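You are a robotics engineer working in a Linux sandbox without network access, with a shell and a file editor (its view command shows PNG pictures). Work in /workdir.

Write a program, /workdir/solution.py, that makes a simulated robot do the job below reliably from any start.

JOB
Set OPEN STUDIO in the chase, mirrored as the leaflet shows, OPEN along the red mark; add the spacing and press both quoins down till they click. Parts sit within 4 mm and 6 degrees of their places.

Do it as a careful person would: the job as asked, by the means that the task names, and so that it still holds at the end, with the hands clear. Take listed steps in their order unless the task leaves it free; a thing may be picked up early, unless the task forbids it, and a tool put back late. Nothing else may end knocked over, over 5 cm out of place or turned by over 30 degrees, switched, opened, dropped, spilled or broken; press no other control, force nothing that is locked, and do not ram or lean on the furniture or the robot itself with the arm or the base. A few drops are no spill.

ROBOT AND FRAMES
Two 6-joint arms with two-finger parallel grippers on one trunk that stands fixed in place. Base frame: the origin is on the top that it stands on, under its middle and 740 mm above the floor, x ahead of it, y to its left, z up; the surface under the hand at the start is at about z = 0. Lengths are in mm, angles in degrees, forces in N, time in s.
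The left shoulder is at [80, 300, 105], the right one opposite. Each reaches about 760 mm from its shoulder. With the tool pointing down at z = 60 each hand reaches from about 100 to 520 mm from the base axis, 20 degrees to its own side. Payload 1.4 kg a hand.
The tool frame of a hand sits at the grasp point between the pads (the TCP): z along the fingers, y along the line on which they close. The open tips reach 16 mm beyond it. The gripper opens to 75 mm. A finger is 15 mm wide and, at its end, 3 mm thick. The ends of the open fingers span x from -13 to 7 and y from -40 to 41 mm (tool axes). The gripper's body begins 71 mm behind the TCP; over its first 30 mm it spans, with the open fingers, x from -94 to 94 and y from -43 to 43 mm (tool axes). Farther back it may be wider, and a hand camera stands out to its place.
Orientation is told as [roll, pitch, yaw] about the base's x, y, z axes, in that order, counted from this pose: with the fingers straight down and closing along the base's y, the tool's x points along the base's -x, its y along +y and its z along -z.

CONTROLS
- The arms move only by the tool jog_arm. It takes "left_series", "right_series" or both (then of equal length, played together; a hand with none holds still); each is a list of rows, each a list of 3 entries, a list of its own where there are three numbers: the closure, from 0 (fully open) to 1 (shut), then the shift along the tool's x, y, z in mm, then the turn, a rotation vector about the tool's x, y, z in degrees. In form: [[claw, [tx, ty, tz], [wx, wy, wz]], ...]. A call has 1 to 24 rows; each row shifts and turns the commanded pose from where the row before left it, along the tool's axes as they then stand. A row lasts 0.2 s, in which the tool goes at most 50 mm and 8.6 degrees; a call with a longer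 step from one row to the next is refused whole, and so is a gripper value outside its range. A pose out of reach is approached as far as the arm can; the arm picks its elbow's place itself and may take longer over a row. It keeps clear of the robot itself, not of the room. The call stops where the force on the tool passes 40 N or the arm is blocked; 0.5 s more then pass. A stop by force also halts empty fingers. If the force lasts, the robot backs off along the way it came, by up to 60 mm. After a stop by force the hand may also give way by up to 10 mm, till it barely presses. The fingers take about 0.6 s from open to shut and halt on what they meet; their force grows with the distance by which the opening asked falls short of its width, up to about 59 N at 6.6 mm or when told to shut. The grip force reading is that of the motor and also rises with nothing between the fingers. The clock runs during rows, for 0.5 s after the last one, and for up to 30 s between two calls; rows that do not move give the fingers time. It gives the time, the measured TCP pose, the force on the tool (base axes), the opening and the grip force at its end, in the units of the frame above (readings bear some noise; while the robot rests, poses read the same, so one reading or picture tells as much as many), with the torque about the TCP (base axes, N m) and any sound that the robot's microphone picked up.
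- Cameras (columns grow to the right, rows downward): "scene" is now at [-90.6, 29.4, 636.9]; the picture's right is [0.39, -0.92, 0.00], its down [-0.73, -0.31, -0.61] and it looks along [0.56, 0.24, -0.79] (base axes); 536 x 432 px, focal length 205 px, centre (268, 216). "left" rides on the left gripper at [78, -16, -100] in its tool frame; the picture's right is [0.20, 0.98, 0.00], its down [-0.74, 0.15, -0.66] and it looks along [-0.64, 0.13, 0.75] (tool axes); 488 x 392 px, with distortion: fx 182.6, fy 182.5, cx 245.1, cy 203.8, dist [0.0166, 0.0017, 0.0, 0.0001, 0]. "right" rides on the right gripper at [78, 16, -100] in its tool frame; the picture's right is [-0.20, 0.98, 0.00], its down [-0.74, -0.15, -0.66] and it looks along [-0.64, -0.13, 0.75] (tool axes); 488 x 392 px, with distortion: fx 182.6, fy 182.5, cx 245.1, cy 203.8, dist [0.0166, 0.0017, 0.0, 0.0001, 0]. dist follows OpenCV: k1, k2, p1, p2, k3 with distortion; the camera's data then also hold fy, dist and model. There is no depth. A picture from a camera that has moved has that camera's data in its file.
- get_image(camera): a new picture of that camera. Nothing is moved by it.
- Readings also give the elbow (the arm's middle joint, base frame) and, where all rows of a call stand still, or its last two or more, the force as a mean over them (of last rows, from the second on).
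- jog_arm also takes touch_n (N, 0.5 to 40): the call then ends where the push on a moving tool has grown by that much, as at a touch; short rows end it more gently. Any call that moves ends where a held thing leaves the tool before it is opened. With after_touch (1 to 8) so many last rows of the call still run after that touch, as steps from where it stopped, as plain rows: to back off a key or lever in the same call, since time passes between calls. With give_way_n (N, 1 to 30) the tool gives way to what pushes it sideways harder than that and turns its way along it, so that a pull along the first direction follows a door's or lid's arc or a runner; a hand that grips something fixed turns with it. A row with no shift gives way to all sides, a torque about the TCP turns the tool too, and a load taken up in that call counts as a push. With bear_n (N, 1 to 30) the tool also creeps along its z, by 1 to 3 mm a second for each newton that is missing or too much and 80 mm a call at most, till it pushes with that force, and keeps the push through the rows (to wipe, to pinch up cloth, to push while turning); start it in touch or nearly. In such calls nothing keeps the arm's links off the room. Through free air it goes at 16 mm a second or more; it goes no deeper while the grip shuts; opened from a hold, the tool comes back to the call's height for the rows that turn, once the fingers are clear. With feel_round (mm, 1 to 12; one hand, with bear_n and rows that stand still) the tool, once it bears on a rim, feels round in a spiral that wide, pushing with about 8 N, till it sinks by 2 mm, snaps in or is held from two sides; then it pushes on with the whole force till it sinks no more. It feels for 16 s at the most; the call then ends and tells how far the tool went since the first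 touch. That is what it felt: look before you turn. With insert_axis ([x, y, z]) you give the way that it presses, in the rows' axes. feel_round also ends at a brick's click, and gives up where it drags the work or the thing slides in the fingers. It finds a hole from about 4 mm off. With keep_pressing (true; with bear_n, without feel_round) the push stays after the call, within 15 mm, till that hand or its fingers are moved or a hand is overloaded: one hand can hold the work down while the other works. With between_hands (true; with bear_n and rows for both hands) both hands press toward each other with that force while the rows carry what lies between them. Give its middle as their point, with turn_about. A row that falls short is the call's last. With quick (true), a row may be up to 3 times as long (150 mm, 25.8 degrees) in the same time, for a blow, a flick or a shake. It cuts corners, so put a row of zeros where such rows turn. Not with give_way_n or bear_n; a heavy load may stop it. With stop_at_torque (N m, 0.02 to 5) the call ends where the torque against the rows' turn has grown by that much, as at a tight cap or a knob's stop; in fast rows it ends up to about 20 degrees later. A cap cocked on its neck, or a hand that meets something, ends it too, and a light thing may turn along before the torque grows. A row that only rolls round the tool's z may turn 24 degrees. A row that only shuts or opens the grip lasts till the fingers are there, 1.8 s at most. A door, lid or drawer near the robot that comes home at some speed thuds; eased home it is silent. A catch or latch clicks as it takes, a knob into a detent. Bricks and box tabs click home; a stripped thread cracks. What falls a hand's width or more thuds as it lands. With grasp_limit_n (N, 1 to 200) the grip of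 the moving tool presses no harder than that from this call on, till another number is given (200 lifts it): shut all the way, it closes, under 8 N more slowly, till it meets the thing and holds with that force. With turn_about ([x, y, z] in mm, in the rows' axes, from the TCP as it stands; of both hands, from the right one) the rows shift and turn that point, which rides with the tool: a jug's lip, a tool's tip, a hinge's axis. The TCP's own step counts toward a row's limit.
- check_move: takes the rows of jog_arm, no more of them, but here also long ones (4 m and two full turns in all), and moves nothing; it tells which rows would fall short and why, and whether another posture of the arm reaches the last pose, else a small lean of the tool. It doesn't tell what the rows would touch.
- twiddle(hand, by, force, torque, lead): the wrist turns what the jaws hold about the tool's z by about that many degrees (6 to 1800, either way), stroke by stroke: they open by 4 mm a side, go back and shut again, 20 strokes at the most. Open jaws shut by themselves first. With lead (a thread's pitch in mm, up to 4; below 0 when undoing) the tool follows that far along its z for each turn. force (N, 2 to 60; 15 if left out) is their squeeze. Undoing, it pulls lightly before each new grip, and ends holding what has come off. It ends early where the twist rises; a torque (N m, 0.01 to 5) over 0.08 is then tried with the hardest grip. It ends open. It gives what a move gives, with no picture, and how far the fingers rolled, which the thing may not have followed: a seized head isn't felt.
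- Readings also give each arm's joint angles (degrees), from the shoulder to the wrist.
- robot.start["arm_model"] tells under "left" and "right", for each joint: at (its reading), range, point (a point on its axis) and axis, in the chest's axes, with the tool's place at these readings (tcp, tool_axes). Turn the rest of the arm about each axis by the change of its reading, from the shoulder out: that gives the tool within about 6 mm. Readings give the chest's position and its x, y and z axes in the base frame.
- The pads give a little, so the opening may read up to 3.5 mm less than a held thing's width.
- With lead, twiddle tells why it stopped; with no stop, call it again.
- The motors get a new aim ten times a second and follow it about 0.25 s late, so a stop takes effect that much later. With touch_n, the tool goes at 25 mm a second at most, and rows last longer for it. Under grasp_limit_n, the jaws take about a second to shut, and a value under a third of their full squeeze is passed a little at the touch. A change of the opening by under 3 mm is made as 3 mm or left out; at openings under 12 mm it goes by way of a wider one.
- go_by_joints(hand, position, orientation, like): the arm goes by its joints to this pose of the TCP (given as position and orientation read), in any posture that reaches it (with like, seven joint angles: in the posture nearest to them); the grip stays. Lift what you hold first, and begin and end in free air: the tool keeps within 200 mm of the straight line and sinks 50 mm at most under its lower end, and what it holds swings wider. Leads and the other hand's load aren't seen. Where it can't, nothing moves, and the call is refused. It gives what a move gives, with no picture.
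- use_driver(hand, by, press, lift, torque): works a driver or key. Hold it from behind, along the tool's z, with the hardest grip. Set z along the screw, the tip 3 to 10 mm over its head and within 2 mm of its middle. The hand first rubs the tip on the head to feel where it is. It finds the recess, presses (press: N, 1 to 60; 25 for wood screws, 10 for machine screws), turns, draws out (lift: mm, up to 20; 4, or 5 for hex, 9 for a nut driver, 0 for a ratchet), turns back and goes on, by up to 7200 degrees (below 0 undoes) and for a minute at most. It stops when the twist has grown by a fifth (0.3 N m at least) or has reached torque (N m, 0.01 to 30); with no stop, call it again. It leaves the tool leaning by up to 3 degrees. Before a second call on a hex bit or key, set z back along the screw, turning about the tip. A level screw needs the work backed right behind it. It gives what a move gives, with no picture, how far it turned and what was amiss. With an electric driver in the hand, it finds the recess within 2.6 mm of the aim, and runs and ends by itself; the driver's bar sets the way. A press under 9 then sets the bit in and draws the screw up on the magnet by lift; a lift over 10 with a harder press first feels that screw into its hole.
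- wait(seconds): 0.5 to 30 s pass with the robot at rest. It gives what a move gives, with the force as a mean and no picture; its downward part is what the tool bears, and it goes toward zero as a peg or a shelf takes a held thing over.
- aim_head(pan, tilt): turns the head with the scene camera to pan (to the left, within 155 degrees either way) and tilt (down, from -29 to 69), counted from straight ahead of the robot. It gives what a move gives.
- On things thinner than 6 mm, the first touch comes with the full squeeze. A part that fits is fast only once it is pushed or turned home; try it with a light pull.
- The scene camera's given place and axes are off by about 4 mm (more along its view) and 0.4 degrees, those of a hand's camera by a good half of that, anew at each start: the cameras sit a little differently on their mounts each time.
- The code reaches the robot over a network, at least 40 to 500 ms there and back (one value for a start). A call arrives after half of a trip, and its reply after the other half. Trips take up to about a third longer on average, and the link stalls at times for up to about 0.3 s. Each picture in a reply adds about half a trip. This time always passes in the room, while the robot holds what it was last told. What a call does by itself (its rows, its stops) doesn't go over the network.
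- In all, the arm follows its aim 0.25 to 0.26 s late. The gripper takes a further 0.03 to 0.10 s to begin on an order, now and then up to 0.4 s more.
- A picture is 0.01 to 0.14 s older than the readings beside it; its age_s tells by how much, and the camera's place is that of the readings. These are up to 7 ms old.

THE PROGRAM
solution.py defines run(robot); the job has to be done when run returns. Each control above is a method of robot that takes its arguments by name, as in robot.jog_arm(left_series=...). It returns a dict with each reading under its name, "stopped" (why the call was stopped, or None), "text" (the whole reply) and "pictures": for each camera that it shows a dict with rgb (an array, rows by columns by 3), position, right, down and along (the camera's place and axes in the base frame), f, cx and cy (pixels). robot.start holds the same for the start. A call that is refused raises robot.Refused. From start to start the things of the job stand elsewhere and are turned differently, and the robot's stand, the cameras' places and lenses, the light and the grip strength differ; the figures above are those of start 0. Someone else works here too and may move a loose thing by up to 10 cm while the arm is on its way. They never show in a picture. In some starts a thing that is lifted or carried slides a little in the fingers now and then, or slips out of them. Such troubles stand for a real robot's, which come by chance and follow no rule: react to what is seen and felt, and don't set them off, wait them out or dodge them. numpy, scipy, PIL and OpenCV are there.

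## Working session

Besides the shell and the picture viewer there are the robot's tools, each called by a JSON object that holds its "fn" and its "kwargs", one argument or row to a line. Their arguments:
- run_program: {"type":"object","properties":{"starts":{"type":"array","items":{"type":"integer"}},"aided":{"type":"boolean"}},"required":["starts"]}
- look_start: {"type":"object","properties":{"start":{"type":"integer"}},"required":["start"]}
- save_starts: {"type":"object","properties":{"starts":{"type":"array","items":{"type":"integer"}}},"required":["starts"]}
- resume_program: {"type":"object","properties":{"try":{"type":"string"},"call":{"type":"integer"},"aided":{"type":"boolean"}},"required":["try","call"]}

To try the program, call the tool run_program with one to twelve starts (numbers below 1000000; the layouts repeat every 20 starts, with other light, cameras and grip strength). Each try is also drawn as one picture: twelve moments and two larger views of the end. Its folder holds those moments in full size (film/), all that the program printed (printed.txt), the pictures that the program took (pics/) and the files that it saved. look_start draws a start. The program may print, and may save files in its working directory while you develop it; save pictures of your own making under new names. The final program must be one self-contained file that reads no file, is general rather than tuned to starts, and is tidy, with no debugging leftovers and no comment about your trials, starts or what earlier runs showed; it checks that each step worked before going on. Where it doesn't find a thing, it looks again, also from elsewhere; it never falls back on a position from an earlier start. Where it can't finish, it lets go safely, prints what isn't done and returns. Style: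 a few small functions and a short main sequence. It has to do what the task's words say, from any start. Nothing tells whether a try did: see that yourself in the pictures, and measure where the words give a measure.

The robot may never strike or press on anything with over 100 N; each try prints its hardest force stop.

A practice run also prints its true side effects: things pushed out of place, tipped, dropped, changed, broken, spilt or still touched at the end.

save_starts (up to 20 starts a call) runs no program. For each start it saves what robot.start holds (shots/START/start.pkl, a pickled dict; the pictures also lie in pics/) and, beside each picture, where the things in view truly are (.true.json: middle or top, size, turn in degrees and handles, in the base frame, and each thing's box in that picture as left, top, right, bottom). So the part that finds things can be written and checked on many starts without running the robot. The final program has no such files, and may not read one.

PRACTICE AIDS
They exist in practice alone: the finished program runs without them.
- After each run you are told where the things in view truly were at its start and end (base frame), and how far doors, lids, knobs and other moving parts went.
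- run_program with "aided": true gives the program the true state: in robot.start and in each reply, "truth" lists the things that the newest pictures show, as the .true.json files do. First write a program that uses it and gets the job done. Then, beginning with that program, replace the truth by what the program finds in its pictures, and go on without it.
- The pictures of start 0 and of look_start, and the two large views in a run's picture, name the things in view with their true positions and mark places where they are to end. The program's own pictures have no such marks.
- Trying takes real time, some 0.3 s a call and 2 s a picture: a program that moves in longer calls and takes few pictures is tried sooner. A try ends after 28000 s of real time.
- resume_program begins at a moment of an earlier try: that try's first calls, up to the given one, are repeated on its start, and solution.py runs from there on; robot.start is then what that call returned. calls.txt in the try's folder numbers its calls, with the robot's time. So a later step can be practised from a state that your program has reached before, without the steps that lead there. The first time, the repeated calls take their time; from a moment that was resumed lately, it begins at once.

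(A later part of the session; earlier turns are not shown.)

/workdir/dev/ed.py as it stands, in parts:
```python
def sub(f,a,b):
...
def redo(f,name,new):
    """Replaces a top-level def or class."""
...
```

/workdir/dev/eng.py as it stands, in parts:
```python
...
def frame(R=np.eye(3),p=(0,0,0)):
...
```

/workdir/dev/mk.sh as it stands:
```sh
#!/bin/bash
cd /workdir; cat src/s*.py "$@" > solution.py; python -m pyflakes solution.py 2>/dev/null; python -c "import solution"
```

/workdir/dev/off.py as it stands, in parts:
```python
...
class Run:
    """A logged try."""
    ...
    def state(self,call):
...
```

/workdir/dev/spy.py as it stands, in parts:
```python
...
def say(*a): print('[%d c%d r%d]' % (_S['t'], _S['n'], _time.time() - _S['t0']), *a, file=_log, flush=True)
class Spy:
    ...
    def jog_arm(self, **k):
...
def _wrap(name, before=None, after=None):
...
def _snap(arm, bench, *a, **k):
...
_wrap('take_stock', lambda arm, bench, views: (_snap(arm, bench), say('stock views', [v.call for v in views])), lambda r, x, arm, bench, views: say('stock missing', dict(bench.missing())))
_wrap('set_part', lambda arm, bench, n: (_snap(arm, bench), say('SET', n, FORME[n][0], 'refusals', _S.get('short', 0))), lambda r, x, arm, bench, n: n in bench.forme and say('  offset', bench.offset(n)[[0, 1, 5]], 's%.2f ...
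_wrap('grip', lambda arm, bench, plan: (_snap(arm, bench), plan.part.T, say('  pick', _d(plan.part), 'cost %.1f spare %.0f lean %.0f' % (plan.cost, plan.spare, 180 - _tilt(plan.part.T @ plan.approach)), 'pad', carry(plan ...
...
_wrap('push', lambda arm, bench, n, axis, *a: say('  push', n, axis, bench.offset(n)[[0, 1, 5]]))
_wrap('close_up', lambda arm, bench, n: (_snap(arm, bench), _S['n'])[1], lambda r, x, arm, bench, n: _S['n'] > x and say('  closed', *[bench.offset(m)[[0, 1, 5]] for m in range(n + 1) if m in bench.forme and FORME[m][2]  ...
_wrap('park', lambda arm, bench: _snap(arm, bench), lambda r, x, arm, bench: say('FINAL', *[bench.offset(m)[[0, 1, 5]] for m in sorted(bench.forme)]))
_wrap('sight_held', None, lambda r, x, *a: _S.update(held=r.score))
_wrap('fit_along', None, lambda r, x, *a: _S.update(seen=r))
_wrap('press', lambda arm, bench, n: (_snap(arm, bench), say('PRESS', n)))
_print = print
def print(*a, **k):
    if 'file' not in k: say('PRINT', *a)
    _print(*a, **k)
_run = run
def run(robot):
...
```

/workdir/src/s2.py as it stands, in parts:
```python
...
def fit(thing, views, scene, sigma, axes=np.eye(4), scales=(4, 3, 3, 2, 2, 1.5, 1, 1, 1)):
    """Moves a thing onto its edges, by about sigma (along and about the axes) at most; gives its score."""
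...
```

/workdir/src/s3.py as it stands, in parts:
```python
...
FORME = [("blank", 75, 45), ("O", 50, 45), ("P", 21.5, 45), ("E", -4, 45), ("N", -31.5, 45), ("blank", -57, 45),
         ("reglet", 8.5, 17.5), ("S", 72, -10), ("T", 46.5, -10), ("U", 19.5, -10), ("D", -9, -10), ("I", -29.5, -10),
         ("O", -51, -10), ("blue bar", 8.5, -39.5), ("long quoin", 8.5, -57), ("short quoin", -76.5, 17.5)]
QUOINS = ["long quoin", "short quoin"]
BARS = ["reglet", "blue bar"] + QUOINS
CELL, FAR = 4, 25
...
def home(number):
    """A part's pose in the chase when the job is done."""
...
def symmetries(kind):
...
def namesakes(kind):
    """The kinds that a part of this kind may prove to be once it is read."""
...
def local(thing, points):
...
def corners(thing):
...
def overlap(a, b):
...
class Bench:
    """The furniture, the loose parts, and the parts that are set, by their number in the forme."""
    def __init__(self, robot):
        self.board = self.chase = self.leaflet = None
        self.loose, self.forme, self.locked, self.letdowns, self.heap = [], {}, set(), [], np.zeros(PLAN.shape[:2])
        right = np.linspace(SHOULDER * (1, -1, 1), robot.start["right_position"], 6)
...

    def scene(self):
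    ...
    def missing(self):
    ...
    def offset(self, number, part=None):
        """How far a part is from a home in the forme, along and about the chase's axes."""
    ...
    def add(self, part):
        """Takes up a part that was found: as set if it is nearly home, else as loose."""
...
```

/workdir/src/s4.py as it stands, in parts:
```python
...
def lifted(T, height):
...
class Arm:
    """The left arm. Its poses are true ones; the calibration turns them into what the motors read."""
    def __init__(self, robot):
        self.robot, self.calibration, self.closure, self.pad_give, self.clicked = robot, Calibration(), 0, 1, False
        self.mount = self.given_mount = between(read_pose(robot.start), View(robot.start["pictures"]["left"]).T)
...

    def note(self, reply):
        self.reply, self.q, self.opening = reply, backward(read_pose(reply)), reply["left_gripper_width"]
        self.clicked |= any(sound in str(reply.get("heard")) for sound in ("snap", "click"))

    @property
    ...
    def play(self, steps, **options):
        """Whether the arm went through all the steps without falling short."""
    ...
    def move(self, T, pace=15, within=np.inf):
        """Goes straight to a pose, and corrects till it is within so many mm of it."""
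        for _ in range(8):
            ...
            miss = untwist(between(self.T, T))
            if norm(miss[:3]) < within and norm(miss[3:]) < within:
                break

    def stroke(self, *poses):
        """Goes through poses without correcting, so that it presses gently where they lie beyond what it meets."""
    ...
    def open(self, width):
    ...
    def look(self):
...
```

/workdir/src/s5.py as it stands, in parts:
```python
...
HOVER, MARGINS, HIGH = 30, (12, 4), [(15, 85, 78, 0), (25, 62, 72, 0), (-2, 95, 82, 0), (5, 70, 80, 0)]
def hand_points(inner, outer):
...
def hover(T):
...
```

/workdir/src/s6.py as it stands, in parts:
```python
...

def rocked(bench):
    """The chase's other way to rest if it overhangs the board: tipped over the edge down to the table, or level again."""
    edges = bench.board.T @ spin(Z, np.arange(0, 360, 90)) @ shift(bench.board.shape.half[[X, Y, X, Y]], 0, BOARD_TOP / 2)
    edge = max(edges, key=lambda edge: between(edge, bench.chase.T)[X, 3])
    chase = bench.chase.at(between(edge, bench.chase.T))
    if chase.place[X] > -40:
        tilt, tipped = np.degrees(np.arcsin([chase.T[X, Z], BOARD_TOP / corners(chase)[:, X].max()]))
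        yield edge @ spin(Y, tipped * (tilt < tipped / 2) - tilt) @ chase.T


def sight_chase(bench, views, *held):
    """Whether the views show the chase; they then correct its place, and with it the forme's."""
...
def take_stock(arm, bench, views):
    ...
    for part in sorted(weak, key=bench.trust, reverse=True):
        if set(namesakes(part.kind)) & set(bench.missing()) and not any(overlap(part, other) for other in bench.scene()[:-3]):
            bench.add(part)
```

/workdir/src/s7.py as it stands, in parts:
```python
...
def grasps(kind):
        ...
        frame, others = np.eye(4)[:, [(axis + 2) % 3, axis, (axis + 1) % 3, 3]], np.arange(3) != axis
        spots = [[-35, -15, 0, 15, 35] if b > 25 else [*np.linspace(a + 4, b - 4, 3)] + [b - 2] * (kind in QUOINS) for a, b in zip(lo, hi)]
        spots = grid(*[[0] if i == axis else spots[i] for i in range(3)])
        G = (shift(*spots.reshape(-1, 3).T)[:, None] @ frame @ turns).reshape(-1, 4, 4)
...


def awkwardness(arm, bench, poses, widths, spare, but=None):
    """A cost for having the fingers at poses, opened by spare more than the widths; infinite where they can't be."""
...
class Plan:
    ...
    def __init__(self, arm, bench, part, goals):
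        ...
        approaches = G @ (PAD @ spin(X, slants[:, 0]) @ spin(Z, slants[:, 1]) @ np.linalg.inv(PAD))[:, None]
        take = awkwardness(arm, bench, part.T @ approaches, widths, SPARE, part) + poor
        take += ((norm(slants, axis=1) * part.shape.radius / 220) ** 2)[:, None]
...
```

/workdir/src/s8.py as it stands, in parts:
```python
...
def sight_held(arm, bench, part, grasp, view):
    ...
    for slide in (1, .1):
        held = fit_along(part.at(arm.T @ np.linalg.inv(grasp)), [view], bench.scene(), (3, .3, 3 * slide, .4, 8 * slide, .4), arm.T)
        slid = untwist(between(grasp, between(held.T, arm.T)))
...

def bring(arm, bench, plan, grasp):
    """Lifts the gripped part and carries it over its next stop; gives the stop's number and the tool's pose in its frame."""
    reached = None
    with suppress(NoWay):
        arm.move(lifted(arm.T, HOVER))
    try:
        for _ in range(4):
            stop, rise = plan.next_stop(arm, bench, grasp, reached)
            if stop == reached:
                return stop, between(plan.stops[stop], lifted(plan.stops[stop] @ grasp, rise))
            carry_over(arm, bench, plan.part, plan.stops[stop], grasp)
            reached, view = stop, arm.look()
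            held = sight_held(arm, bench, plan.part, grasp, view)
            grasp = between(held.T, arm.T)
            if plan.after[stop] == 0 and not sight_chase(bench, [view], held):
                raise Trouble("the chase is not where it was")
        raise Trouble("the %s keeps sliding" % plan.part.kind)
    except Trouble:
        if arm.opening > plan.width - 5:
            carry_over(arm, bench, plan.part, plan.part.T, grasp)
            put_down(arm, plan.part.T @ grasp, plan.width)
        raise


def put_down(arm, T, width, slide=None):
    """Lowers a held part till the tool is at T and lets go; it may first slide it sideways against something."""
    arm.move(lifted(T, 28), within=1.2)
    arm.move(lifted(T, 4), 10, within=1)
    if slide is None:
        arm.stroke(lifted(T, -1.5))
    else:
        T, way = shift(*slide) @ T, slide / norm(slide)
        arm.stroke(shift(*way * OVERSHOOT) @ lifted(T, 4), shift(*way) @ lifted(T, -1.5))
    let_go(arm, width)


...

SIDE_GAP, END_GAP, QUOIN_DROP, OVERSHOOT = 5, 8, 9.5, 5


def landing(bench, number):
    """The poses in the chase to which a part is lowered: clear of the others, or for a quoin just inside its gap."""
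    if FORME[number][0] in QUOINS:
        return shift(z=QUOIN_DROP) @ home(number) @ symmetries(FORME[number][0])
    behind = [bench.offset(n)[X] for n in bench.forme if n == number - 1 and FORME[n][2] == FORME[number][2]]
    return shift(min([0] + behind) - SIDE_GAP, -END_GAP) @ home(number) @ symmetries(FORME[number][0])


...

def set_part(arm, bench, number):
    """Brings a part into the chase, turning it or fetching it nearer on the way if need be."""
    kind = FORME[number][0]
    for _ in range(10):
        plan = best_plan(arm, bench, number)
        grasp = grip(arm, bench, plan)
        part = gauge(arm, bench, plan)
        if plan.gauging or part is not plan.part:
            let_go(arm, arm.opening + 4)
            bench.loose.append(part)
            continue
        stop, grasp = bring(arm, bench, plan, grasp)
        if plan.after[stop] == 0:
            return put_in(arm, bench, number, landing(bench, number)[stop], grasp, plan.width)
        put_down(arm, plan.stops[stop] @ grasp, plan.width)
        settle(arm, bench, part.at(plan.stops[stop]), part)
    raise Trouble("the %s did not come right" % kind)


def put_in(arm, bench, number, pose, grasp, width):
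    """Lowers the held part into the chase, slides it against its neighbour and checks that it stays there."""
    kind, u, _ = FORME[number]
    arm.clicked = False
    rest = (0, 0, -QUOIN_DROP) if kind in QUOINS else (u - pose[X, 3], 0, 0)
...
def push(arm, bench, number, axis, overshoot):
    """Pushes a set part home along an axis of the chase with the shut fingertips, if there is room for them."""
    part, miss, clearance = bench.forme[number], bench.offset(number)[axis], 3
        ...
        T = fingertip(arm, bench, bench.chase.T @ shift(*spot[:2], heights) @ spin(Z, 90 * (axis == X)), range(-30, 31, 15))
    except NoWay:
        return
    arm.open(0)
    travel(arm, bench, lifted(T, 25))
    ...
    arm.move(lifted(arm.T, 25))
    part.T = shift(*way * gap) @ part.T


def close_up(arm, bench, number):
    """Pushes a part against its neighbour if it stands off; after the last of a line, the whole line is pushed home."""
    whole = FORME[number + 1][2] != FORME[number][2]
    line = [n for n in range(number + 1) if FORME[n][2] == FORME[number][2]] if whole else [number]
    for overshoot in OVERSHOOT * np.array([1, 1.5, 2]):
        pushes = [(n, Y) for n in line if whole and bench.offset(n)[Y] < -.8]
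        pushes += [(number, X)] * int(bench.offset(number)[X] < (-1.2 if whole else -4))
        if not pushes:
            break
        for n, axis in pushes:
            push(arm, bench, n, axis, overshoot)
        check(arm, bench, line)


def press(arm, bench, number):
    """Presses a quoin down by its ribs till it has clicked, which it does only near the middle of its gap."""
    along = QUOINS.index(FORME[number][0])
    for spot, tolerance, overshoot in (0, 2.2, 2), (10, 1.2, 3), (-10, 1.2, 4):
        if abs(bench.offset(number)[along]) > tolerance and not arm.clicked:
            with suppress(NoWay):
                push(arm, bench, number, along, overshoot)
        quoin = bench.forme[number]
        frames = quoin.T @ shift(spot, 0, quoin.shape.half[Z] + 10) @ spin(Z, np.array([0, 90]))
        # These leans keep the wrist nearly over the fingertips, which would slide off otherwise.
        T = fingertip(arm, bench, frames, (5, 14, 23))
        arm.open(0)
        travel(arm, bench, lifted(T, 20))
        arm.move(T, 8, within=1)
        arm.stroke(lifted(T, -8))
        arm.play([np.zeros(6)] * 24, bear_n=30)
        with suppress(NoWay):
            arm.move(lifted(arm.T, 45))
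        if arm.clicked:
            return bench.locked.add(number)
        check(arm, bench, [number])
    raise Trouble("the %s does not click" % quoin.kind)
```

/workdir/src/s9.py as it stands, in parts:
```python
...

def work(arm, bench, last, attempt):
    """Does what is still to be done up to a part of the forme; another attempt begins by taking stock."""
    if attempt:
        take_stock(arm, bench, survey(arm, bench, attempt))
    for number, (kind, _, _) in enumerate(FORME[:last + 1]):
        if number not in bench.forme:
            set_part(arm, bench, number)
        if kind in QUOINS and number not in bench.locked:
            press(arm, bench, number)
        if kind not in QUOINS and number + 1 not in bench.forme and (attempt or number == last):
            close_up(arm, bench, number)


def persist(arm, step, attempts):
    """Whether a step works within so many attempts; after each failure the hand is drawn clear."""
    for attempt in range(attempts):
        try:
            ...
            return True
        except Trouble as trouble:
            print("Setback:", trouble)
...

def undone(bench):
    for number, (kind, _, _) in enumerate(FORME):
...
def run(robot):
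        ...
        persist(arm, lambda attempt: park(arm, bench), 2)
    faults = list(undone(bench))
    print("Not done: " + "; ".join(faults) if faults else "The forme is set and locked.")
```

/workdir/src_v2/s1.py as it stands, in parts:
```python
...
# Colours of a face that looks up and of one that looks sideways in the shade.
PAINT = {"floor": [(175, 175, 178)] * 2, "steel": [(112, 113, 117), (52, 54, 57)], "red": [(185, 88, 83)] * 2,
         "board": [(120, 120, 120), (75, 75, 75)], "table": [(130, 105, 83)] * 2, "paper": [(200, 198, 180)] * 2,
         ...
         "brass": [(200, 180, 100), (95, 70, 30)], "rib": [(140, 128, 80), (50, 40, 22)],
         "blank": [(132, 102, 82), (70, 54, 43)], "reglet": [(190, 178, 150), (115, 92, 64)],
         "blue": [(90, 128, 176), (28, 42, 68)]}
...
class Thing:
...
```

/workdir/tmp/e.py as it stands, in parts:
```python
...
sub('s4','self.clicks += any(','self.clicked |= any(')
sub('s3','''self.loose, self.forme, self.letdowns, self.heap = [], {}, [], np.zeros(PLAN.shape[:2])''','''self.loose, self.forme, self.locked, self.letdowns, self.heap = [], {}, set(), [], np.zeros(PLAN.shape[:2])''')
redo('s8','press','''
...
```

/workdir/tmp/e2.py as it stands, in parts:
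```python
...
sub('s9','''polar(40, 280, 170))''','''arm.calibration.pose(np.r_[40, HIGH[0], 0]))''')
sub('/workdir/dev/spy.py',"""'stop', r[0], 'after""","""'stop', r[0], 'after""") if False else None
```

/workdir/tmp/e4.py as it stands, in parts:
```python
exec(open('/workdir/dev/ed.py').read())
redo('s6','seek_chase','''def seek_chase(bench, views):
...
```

```bash
cd /workdir && rm -rf src_v3 && cp -r src src_v3 && cat dev/ed.py && cat > tmp/e5.py <<'EOF'
exec(open('/workdir/dev/ed.py').read())
sub('s1','"floor": [(175, 175, 178)] * 2','"floor": [(165, 165, 168)] * 2')
sub('s1','"reglet": [(190, 178, 150), (115, 92, 64)]','"reglet": [(205, 190, 155), (130, 104, 70)]')
redo('s3','fit_along','''def fit_along(part, views, scene, sigma, axes, doubt=.002):
    """Like fit, but gives a new part, and also tries a bar farther along its length, at a loss of score by the mm."""
    steps = (0, -8, 8, -16, 16, -26, 26) if part.kind in BARS and abs(part.T[Z, X]) < .5 else (0,)
    tries = [part.at(part.T @ shift(step)) for step in steps]
    for moved in tries:
        fit(moved, views, [thing for thing in scene if thing is not part], sigma, axes)
    return max(tries, key=lambda moved: moved.score - doubt * norm(moved.place - part.place))
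''')
sub('s8','8 * slide, .4), arm.T)','8 * slide, .4), arm.T, .01)')

# sounds and contact
sub('s4','self.pad_give, self.clicked = robot, Calibration(), 0, 1, False','self.pad_give, self.sounds = robot, Calibration(), 0, 1, []')
sub('s4','''        self.clicked |= any(sound in str(reply.get("heard")) for sound in ("snap", "click"))
''','''        self.borne = reply["left_wrist_force"][Z] > 4.5
        self.sounds += [(sound, self.T[:3, 3]) for sound in re.findall("snap|click|pop", str(reply.get("heard")))]
''')
sub('s4','and corrects till it is within so many mm of it."""','and corrects till it is within so many mm of it or is borne up by something."""')
sub('s4','if norm(miss[:3]) < within and norm(miss[3:]) < within:','if self.borne or max(norm(miss[:3]), norm(miss[3:])) < within:')

# rocking
redo('s6','rocked','''def rocked(bench):
    """The chase's other way to rest if half of it overhangs the board: tipped down to the table, or level again."""
    edges = bench.board.T @ spin(Z, np.arange(0, 360, 90)) @ shift(bench.board.shape.half[[X, Y, X, Y]], 0, BOARD_TOP / 2)
    edge = max(edges, key=lambda edge: between(edge, bench.chase.T)[X, 3])
    chase = bench.chase.at(between(edge, bench.chase.T))
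    tilt = np.degrees(np.arcsin(chase.T[X, Z]))
    if tilt > 3:
        yield edge @ spin(Y, -tilt) @ chase.T
    elif chase.place[X] > -18:
        yield edge @ spin(Y, np.degrees(np.arcsin(BOARD_TOP / corners(chase)[:, X].max())) - tilt) @ chase.T
''')
sub('s6','''        if set(namesakes(part.kind)) & set(bench.missing()) and not any(overlap(part, other) for other in bench.scene()[:-3]):
            bench.add(part)
''','''        if set(namesakes(part.kind)) & set(bench.missing()) and not any(overlap(part, other) for other in bench.scene()[:-3]):
            bench.add(part)
    # A part that is hemmed in by later ones and shows nowhere else can only be in its place.
    for number in range(max(bench.forme, default=0)):
        if number not in bench.forme and FORME[number][0] in bench.missing():
            bench.forme[number] = Thing(FORME[number][0], bench.chase.T @ home(number))
''')

# grasps
sub('s7','''        spots = [[-35, -15, 0, 15, 35] if b > 25 else [*np.linspace(a + 4, b - 4, 3)] + [b - 2] * (kind in QUOINS) for a, b in zip(lo, hi)]
''','''        spots = [[-35, -15, 0, 15, 35] if b > 25 else [*np.linspace(a + 4, b - 4, 3)] + [b - 2] * (kind in QUOINS) + [a + 1.5, b - 1.5] * int(b < 7)
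                 for a, b in zip(lo, hi)]
''')
redo('s7','awkwardness','''def awkwardness(arm, bench, poses, widths, spare, but=None, least=1):
    """A cost for having the fingers at poses, opened by spare more than the widths; infinite where they lack the least room."""
    lean = np.degrees(np.arccos(np.clip(-poses[..., Z, Z], -1, 1)))
    cost = np.where(lean < 61, (lean / 35) ** 2, np.inf)
    cost[cost < np.inf] += strain(arm, poses[cost < np.inf], hover(poses[cost < np.inf]))
    for width in np.unique(widths):
        for back in (0, 15):
            some = (cost < np.inf) & (widths == width)
            room = bench.room(poses[some] @ shift(z=-back), hand_points(width, width + spare), but)
            cost[some] += np.where(room > least, np.maximum(5 - room, 0) ** 2 / 6 + 10 * np.maximum(1 - room, 0), np.inf)
    return cost
''')
sub('s7','part.T @ approaches, widths, SPARE, part) + poor','part.T @ approaches, widths, SPARE, part, -3) + poor')

# handling
redo('s8','bring','''def bring(arm, bench, plan, grasp):
    """Lifts the gripped part and carries it over its next stop; gives the stop's number and the tool's pose in its frame."""
    reached = None
    with suppress(NoWay):
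        arm.move(lifted(arm.T, HOVER))
    for _ in range(4):
        stop, rise = plan.next_stop(arm, bench, grasp, reached)
        if stop == reached:
            return stop, between(plan.stops[stop], lifted(plan.stops[stop] @ grasp, rise))
        carry_over(arm, bench, plan.part, plan.stops[stop], grasp)
        reached, view = stop, arm.look()
        held = sight_held(arm, bench, plan.part, grasp, view)
        grasp = between(held.T, arm.T)
        if plan.after[stop] == 0 and not sight_chase(bench, [view], held):
            raise Trouble("the chase is not where it was")
    raise Trouble("the %s keeps sliding" % plan.part.kind)


def lower(arm, T):
    """Brings a held part to just over its rest with the tool at T; gives T, raised if the part has touched down already."""
    arm.move(lifted(T, 28), within=1.2)
    arm.move(lifted(T, 4), 10, within=1)
    early = between(shift(*T[:3, 3]), arm.T)[Z, 3] * arm.borne
    if early > 8:
        arm.move(lifted(T, 60))
        raise Trouble("something is in the way")
    return lifted(T, early)


def put_back(arm, bench, part, grasp):
    """Takes the held part back to where it came from."""
    carry_over(arm, bench, part, part.T, grasp)
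    put_down(arm, lower(arm, part.T @ grasp))
    bench.loose.append(part)
''')
redo('s8','put_down','''def put_down(arm, T, slide=None):
    """Sets a lowered part down with the tool at T and lets go; it may first slide it sideways against something."""
    if slide is None:
        arm.stroke(lifted(T, -1.5))
    else:
        T, way = shift(*slide) @ T, slide / norm(slide)
        arm.stroke(shift(*way * OVERSHOOT) @ lifted(T, 4), shift(*way) @ lifted(T, -1.5))
    let_go(arm, 5)
''')
redo('s8','let_go','''def let_go(arm, spare):
    arm.open(arm.opening + spare)
    T = arm.T
    arm.move(T @ shift(z=-25), 8)
    arm.move(hover(T))
''')
redo('s8','set_part','''def set_part(arm, bench, number):
    """Brings a part into the chase, turning it or fetching it nearer on the way if need be."""
    for _ in range(10):
        plan = best_plan(arm, bench, number)
        grasp = grip(arm, bench, plan)
        part = gauge(arm, bench, plan)
        if plan.gauging or part is not plan.part:
            let_go(arm, 8)
            bench.loose.append(part)
            continue
        try:
            stop, grasp = bring(arm, bench, plan, grasp)
            T = lower(arm, plan.stops[stop] @ grasp)
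        except Trouble:
            if arm.opening > plan.width - 5:
                put_back(arm, bench, part, grasp)
            raise
        if plan.after[stop] == 0:
            return put_in(arm, bench, number, landing(bench, number)[stop], T)
        put_down(arm, T)
        settle(arm, bench, part.at(plan.stops[stop]), part)
    raise Trouble("the %s did not come right" % FORME[number][0])
''')
redo('s8','put_in','''def put_in(arm, bench, number, pose, T):
    """Slides the part that was lowered to a pose in the chase against its neighbour, and checks that it stays there."""
    kind, u, _ = FORME[number]
    rest = (0, 0, -QUOIN_DROP) if kind in QUOINS else (u - pose[X, 3], 0, 0)
    put_down(arm, T, None if kind in QUOINS else bench.chase.T[:3, :3] @ rest)
    bench.forme[number] = Thing(kind, bench.chase.T @ shift(*rest) @ pose)
    check(arm, bench, [number], [arm.look()])
''')
redo('s8','landing','''def landing(bench, number):
    """The poses in the chase to which a part is lowered: clear of the others, or for a quoin just inside its gap."""
    kind, _, v = FORME[number]
    behind = [bench.offset(n)[X] for n in bench.forme if n == number - 1 and FORME[n][2] == v]
    gap = BAR_GAP if kind in BARS else SIDE_GAP - min([0] + behind)
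    return (shift(z=QUOIN_DROP) if kind in QUOINS else shift(-gap, -END_GAP)) @ home(number) @ symmetries(kind)
''')
sub('s8','SIDE_GAP, END_GAP, QUOIN_DROP, OVERSHOOT = 5, 8, 9.5, 5','SIDE_GAP, BAR_GAP, END_GAP, QUOIN_DROP, OVERSHOOT = 5, 7.5, 8, 9.5, 5')
sub('s8','''with the shut fingertips, if there is room for them."""''','''with the shut fingertips; tells whether there was room for them."""''')
sub('s8','''    except NoWay:
        return
''','''    except NoWay:
        return False
''')
sub('s8','''    part.T = shift(*way * gap) @ part.T
''','''    part.T = shift(*way * gap) @ part.T
    return True
''')
redo('s8','close_up','''def close_up(arm, bench, number):
    """Pushes a part against its neighbour if it stands off; after the last of a line, the whole line is pushed home."""
    whole = number in LINE_ENDS
    line = [n for n in range(number + 1) if FORME[n][2] == FORME[number][2]] if whole else [number]
    upward = whole and number + 1 not in bench.forme
    for overshoot in OVERSHOOT * np.array([1, 1.5, 2]):
        pushes = [(n, Y) for n in line if upward and bench.offset(n)[Y] < -.8]
        pushes += [(number, X)] * int(bench.offset(number)[X] < (-1.2 if whole else -4))
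        if not any([push(arm, bench, n, axis, overshoot) for n, axis in pushes]):
            break
        check(arm, bench, line)


def tighten(arm, bench):
    """Looks the forme over and pushes home what stands off, so that a quoin finds its gap."""
    check(arm, bench, list(bench.forme))
    for number in LINE_ENDS:
        close_up(arm, bench, number)


def locked(arm, bench):
    """The numbers of the quoins that have clicked and not popped out again; a sound is put down to the nearest that can make it."""
    numbers = set()
    for sound, place in arm.sounds:
        able = [n for n, (kind, _, _) in enumerate(FORME) if kind in QUOINS and (n in numbers) == (sound == "pop")]
        numbers ^= set(sorted(able, key=lambda n: norm(local(bench.chase, place) - home(n)[:3, 3]))[:1])
    return numbers
''')
redo('s8','press','''def press(arm, bench, number):
    """Presses a quoin down by its ribs till it has clicked, which it does only near the middle of its gap."""
    along = QUOINS.index(FORME[number][0])
    for spot, tolerance, overshoot in (0, 2.2, 2), (10, 1.2, 3), (-10, 1.2, 4):
        if abs(bench.offset(number)[along]) > tolerance and number not in locked(arm, bench):
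            with suppress(NoWay):
                push(arm, bench, number, along, overshoot)
        quoin = bench.forme[number]
        frames = quoin.T @ shift(spot, 0, quoin.shape.half[Z] + 10) @ spin(Z, np.array([0, 90]))
        # These leans keep the wrist nearly over the fingertips, which would slide off otherwise.
        T = fingertip(arm, bench, frames, (5, 14, 23))
        arm.open(0)
        travel(arm, bench, lifted(T, 20))
        arm.move(T, 8, within=1)
        arm.stroke(lifted(T, -8))
        for force in 12, 21, 30, 30:
            arm.play([np.zeros(6)] * 12, bear_n=force)
            if number in locked(arm, bench):
                break
        with suppress(NoWay):
            arm.move(lifted(arm.T, 40), 8, within=10)
            arm.move(lifted(T, 25), within=10)
        if number in locked(arm, bench):
            return
        check(arm, bench, [number])
    raise Trouble("the %s does not click" % quoin.kind)
''')
sub('s3','''QUOINS = ["long quoin", "short quoin"]
''','''LINE_ENDS, QUOINS = (5, 6, 12, 13), ["long quoin", "short quoin"]
''')
sub('s3','self.loose, self.forme, self.locked, self.letdowns, self.heap = [], {}, set(), [], np.zeros','self.loose, self.forme, self.letdowns, self.heap = [], {}, [], np.zeros')
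redo('s9','work','''def work(arm, bench, last, attempt):
    """Does what is still to be done up to a part of the forme; another attempt begins by taking stock."""
    if attempt:
        take_stock(arm, bench, survey(arm, bench, attempt))
    for number, (kind, _, _) in enumerate(FORME[:last + 1]):
        if number not in bench.forme:
            if kind in QUOINS:
                tighten(arm, bench)
            set_part(arm, bench, number)
        if kind not in QUOINS and number + 1 not in bench.forme and (attempt or number == last):
            close_up(arm, bench, number)
        if kind in QUOINS and number not in locked(arm, bench):
            press(arm, bench, number)
    if len(locked(arm, bench)) < sum(kind in QUOINS for kind, _, _ in FORME[:last + 1]):
        raise Trouble("a quoin has popped out")
''')
sub('s9','except Trouble as trouble:','except Exception as trouble:')
sub('s9','def undone(bench):','def undone(arm, bench):')
sub('s9','number not in bench.locked:','number not in locked(arm, bench):')
sub('s9','undone(bench))','undone(arm, bench))')
EOF
python tmp/e5.py && python - <<'EOF'
s=open('/workdir/dev/spy.py').read()
s=s.replace("""    if 'file' not in k: say('PRINT', *a)
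""","""    if 'file' not in k: say('PRINT', *a)
    if len(a) > 1 and isinstance(a[1], Exception) and not isinstance(a[1], Trouble): say('BUG', ''.join(_tb.format_exception(a[1]))[-900:])
""")
s=s.replace("_wrap('press',","_wrap('tighten', lambda arm, bench: (_snap(arm, bench), say('TIGHTEN')), lambda r, x, arm, bench: say('  tight', *[bench.offset(m)[[0, 1, 5]] for m in LINE_ENDS]))\n_wrap('lower', None, lambda r, x, arm, T: arm.borne and say('  borne', r[2, 3] - T[2, 3]))\n_wrap('press',")
open('/workdir/dev/spy.py','w').write(s)
EOF
dev/mk.sh dev/spy.py; python --version; grep -n "clicked\|\.locked\|let_go\|put_down" src/*.py
```

```text
def sub(f,a,b):
    f='/workdir/src/'+f+'.py' if '/' not in f else f
    s=open(f).read(); assert s.count(a)==1,(f,a,s.count(a)); open(f,'w').write(s.replace(a,b))
def redo(f,name,new):
    """Replaces a top-level def or class."""
    import re
    f='/workdir/src/'+f+'.py'; s=open(f).read()
    m=re.search(r'^(def|class) %s\b.*?(?=^\S|\Z)'%name,s,re.S|re.M); assert m,name
    tail=m.group(0)[len(m.group(0).rstrip('\n')):]
    open(f,'w').write(s[:m.start()]+(new.strip('\n')+tail if new else '')+s[m.end():])
Python 3.13.15
src/s8.py:85:    put_down(arm, lower(arm, part.T @ grasp))
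src/s8.py:89:def put_down(arm, T, slide=None):
src/s8.py:96:    let_go(arm, 5)
src/s8.py:99:def let_go(arm, spare):
src/s8.py:166:            let_go(arm, 8)
src/s8.py:178:        put_down(arm, T)
src/s8.py:187:    put_down(arm, T, None if kind in QUOINS else bench.chase.T[:3, :3] @ rest)
src/s8.py:238:    """The numbers of the quoins that have clicked and not popped out again; a sound is put down to the nearest that can make it."""
src/s8.py:247:    """Presses a quoin down by its ribs till it has clicked, which it does only near the middle of its gap."""
src/s9.py:52:            yield "the %s has not clicked" % kind
```

```bash
cd /workdir && python - <<'EOF'
exec(open('/workdir/dev/ed.py').read())
sub('s8','def lower(arm, T):','def lower(arm, T, leeway=8):')
sub('s8','if early > 8:','if early > leeway:')
sub('s8','lower(arm, part.T @ grasp))','lower(arm, part.T @ grasp, np.inf))')
EOF
grep -n "bear_n" runs/021_start14/calls.txt | cut -c1-200; cat > solution.py <<'EOF'
def run(robot):
    def go(rows, **k):
        r = robot.jog_arm(left_series=rows, **k); print(k, r['left_position'], r['left_wrist_force'], r.get('heard'), r['stopped'])
    for f in 12, 21, 30, 30:
        go([[1, [0,0,0], [0,0,0]]]*12, bear_n=f)
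    for i in range(6):
        go([[1, [0,0,-8], [0,0,0]]]*1+[[1, [0,0,0], [0,0,0]]])
EOF
```

```text
(no output)
```

```bash
cd /workdir && sed -n '1026,1034p' runs/021_start14/calls.txt | cut -c1-220; wc -l runs/021_start14/calls.txt
```

```text
1026 1614.4 s jog_arm
1027 1616.1 s jog_arm
1028 1617.6 s jog_arm
1029 1623.2 s jog_arm
1030 1624.9 s jog_arm
1031 1632.3 s check_move
1032 1633.8 s jog_arm
1033 1634.2 s check_move
1034 1638.7 s jog_arm
1415 runs/021_start14/calls.txt
```

{"fn": "resume_program", "kwargs": {
  "try": "021_start14",
  "call": 1028,
  "aided": true
}}

```text
start 14: the program ran to its end; ended at 1638 s after 10 calls; force stops 0; side effects: none; picture: runs/022_start14/film.png
truly, at the start (base frame, mm): type chase middle [332.0, 205.0, 17.0], turned -135.0 degrees; blank spacing block middle [544.0, 473.0, 14.0], turned -39.0 degrees; letter o block middle [389.0, 82.0, 21.0], turned -178.0 degrees; letter p block middle [637.0, 282.0, 21.0], turned 87.0 degrees; letter e block middle [409.0, 325.0, 21.0], turned 16.0 degrees; letter n block middle [223.0, -16.0, 21.0], turned -68.0 degrees; blank spacing block middle [347.0, 375.0, 14.0], turned 52.0 degrees; letter s block middle [317.0, 429.0, 12.0], turned 155.0 degrees; letter t block middle [315.0, -52.0, 21.0], turned 54.0 degrees; letter u block middle [640.0, 366.0, 17.0], turned 132.0 degrees; letter d block middle [467.0, 352.0, 21.0], turned 46.0 degrees; letter i block middle [605.0, 409.0, 16.0], turned -85.0 degrees; letter o block middle [447.0, 417.0, 21.0], turned 162.0 degrees; pale wooden reglet middle [183.0, 15.0, 18.0], turned 39.0 degrees; blue furniture bar middle [195.0, 161.0, 18.0], turned 139.0 degrees; long quoin middle [149.0, 77.0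, 20.0], turned -135.0 degrees
truly, at the end (base frame, mm): type chase middle [333.0, 204.0, 17.0], turned -135.0 degrees; letter o block middle [329.0, 137.0, 25.0], turned -135.0 degrees; letter p block middle [350.0, 157.0, 25.0], turned -135.0 degrees; letter e block middle [368.0, 175.0, 25.0], turned -135.0 degrees; blank spacing block middle [312.0, 119.0, 22.0], turned -135.0 degrees; letter s block middle [275.0, 160.0, 25.0], turned -135.0 degrees; letter t block middle [293.0, 178.0, 25.0], turned -135.0 degrees; letter u block middle [312.0, 197.0, 25.0], turned -135.0 degrees; letter d block middle [332.0, 217.0, 25.0], turned -135.0 degrees; letter i block middle [347.0, 232.0, 25.0], turned -135.0 degrees; letter o block middle [362.0, 247.0, 25.0], turned -135.0 degrees; pale wooden reglet middle [339.0, 186.0, 22.0], turned -135.0 degrees; blue furniture bar middle [299.0, 226.0, 22.0], turned -135.0 degrees; long quoin middle [286.0, 239.0, 24.0], turned 46.0 degrees; short quoin middle [105.0, 141.0, 8.0], turned 153.0 degrees; type board middle [361.0, 177.0, 5.0], turned -135.0 degrees
{'bear_n': 12} [286.8, 237.2, 50.0] [0.6, 0.5, 13.3] snap None
{'bear_n': 21} [286.7, 237.3, 49.6] [0.0, -1.0, 22.8] None None
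{'bear_n': 30} [284.5, 238.6, 45.8] [-1.1, -1.1, 32.6] None None
{'bear_n': 30} [284.6, 238.7, 45.7] [-2.6, -1.4, 31.3] None None
{} [286.4, 237.1, 48.8] [-3.7, 0.9, 25.2] None None
{} [287.2, 238.0, 49.5] [-2.5, -0.7, 21.1] None None
{} [287.2, 237.9, 49.9] [-3.1, -0.1, 13.9] None None
{} [287.2, 237.6, 50.3] [-3.2, 1.3, 6.9] None None
{} [286.8, 237.4, 50.6] [-3.1, 1.0, 0.6] pop None
{} [285.4, 238.3, 55.7] [-0.3, 0.1, -1.1] snap None
```

```bash
cd /workdir && python - <<'EOF'
exec(open('/workdir/dev/off.py').read())
c=Counter()
for d in sorted(glob.glob('runs/02[01]_*')):
    r=Run(os.path.basename(d))
    for g in r.pics:
        if 'heard' in g['text']: print(d,g['call'],g['text'][:300])
    for n,k,rep in r.calls:
        for m in re.findall('heard[^\n]*',rep['text']): c[m]+=1
print(c); print(r.pics[5]['text'][:400])
EOF
cat runs/022_start14/printed.txt | head -3; ls runs/022_start14
```

```text
Counter({'heard: snap': 30, 'heard: pop': 1})
taken
{'bear_n': 12} [286.8, 237.2, 50.0] [0.6, 0.5, 13.3] snap None
{'bear_n': 21} [286.7, 237.3, 49.6] [0.0, -1.0, 22.8] None None
{'bear_n': 30} [284.5, 238.6, 45.8] [-1.1, -1.1, 32.6] None None
calls.txt
film
film.png
printed.txt
solution.py
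```

```bash
cd /workdir && python - <<'EOF'
exec(open('/workdir/dev/ed.py').read())
redo('s9','review','''def review(arm, bench, attempt):
    """Takes a last look at the forme; another attempt first puts right what it can."""
    work(arm, bench, len(FORME) - 1, attempt)
    check(arm, bench, list(bench.forme))
    for fault in undone(arm, bench):
        raise Trouble(fault)
''')
redo('s9','run','''def run(robot):
    arm, bench = Arm(robot), Bench(robot)
    if persist(arm, lambda attempt: find_feet(arm, bench), 3):
        if all(persist(arm, lambda attempt: work(arm, bench, number, attempt), 6) for number in range(len(FORME))):
            persist(arm, lambda attempt: review(arm, bench, attempt), 3)
        persist(arm, lambda attempt: park(arm, bench), 2)
    faults = list(undone(arm, bench))
    print("Not done: " + "; ".join(faults) if faults else "The forme is set and locked.")
''')
EOF
dev/mk.sh dev/spy.py; cat > tmp/q8.py <<'EOF'
exec(open('/workdir/dev/off.py').read())
r=Run('021_start11')
Arm.allows=lambda *a,**k: True
for c in (703,750,801,852,897):
    arm,bench=r.state(c); t=time.time()
    pl=best_plan(arm,bench,11); T=pl.part.T@pl.approach
    print(c,'cost %.1f w %.0f lean %.0f'%(pl.cost,pl.width,180-tilt(T)),'pad',carry(T,PAD[:3,3]),'room %.1f'%bench.room(T[None],hand_points(pl.width,pl.width+SPARE),pl.part)[0],'%.0fs'%(time.time()-t))
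EOF
python tmp/q8.py; head -30 tmp/d2.py
```

```text
703 cost 24.1 w 42 lean 43 pad [634.4 386.9  10.4] room 1.2 8s
750 cost 24.9 w 23 lean 40 pad [631.6 384.   11.6] room 2.3 8s
801 cost 25.0 w 42 lean 40 pad [633.9 388.   11.6] room 2.6 8s
852 cost 24.8 w 23 lean 40 pad [632.4 382.8  11.5] room 2.0 8s
897 cost 25.1 w 42 lean 40 pad [634.3 387.6  11.6] room 2.6 7s
exec(open('/workdir/dev/off.py').read())
def job(s):
    arm,b0,ov,views,T=pickle.load(open(f'tmp/cal{s}.pkl','rb')); t0=time.time()
    bench=Bench(Replay(s)); bench.chase=chase=Thing("chase",b0.chase.T); bench.board=board=Thing("board",b0.board.T)
    bench.leaflet=leaf=find_leaflet(ov,board); bench.heap=find_heaps(ov)
    fit(leaf,[ov]+views,[board,TABLE],(20,20,3,3,.1,4),scales=(12,12,8,8,6,4,3,2,2))
    for v in views: v.hide_hand(v.T@np.linalg.inv(arm.mount),75); v.hide(leaf)
    P=find_parts(views,bench)
    G=shift(361,177,4.5)@spin(Z,-135)@np.linalg.inv(board.T); o=''; used=[]; good=[]
    for t in T:
        if kind(t)=='chase': continue
        p=min(P,key=lambda p:norm(carry(G,p.place)-t['centre'])); e=carry(G,p.place)-t['centre']
        if norm(e)>20: o+=' MISS:%s%s t%d'%(kind(t),t['centre'],t['tilt']); continue
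        used.append(p); tl=min(tilt(p.T),180-tilt(p.T)) if p.shape.mask is None else tilt(p.T); tt=min(t['tilt'],180-t['tilt']) if p.shape.mask is None else t['tilt']
        if kind(t)!=p.kind or norm(e)>5 or abs(tl-tt)>8: o+=' %s as %s:%d e%s t%d/%d;'%(kind(t),p.kind,p.score*100,e.round().astype(int),tilt(p.T),t['tilt'])
        else: good.append(p.score)
    o+=''.join(' FALSE:%s:%d%s'%(p.kind,p.score*100,p.place.round().astype(int)) for p in P if p not in used)
    print(s,'%.0fs'%(time.time()-t0),'good',len(good),'min %.2f'%min(good),o,flush=True)
    pickle.dump(P,open(f'tmp/parts{s}.pkl','wb'))
if __name__=='__main__':
    with Pool(2) as p: p.map(job,[int(a) for a in sys.argv[1:]] or NEW,1)
```

```bash
cd /workdir && timeout 570 python tmp/d2.py 2>&1 | cut -c1-420
```

```text
2 68s good 15 min 0.59  D as N:70 e[-1  2  2] t89/90; FALSE:blank:56[701 315   9]
0 99s good 14 min 0.66  P as E:84 e[ 3  1 -2] t179/90; MISS:short quoin[107.0, 79.0, 17.0] t90
3 68s good 14 min 0.59  U as E:72 e[ 2  3 -3] t179/90; FALSE:short quoin:85[101 186   8]
6 46s good 14 min 0.70  blank as blank:85 e[ 2  2 -1] t0/90; FALSE:short quoin:73[110 152  13]
5 107s good 15 min 0.64  FALSE:short quoin:58[118 161  12] FALSE:blank:51[666 347   9]
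9 40s good 15 min 0.76  FALSE:short quoin:75[115 170   8]
8 101s good 13 min 0.75  E as D:68 e[-2  2  2] t90/90; MISS:long quoin[149.0, 77.0, 20.0] t0 FALSE:short quoin:65[137 172   8] FALSE:reglet:59[134  62  18]
14 38s good 15 min 0.75  FALSE:short quoin:76[112 144   8]
10 100s good 16 min 0.67 
19 38s good 15 min 0.72  FALSE:short quoin:82[161 153  17]
```

```bash
cd /workdir && sed "s#exec(open('/workdir/dev/off.py').read())#exec(open('/workdir/dev/off.py').read().replace('/workdir/src/','/workdir/src_v3/'))#" tmp/d2.py > tmp/d2old.py && timeout 570 python tmp/d2old.py 0 8 2>&1 | cut -c1-420
```

```text
0 100s good 14 min 0.66  P as E:84 e[ 3  1 -2] t179/90; MISS:short quoin[107.0, 79.0, 17.0] t90
8 101s good 13 min 0.75  E as D:68 e[-2  2  2] t90/90; MISS:long quoin[149.0, 77.0, 20.0] t0 FALSE:short quoin:65[137 172   8] FALSE:reglet:62[134  62  18]
```

```bash
cd /workdir && ls && wc -l src/*.py && ls runs | tail -20
```

```text
dev
log.txt
pics
runs
shots
solution.py
src
src_v1
src_v2
src_v3
start0
tmp
  259 src/s1.py
  289 src/s2.py
  394 src/s3.py
   99 src/s4.py
   80 src/s5.py
  166 src/s6.py
  103 src/s7.py
  273 src/s8.py
   62 src/s9.py
 1725 total
019_start2
019_start9
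020_start0
020_start2
020_start3
020_start5
020_start6
020_start8
021_start10
021_start11
021_start12
021_start13
021_start14
021_start15
021_start16
021_start17
021_start18
021_start4
021_start7
022_start14
```

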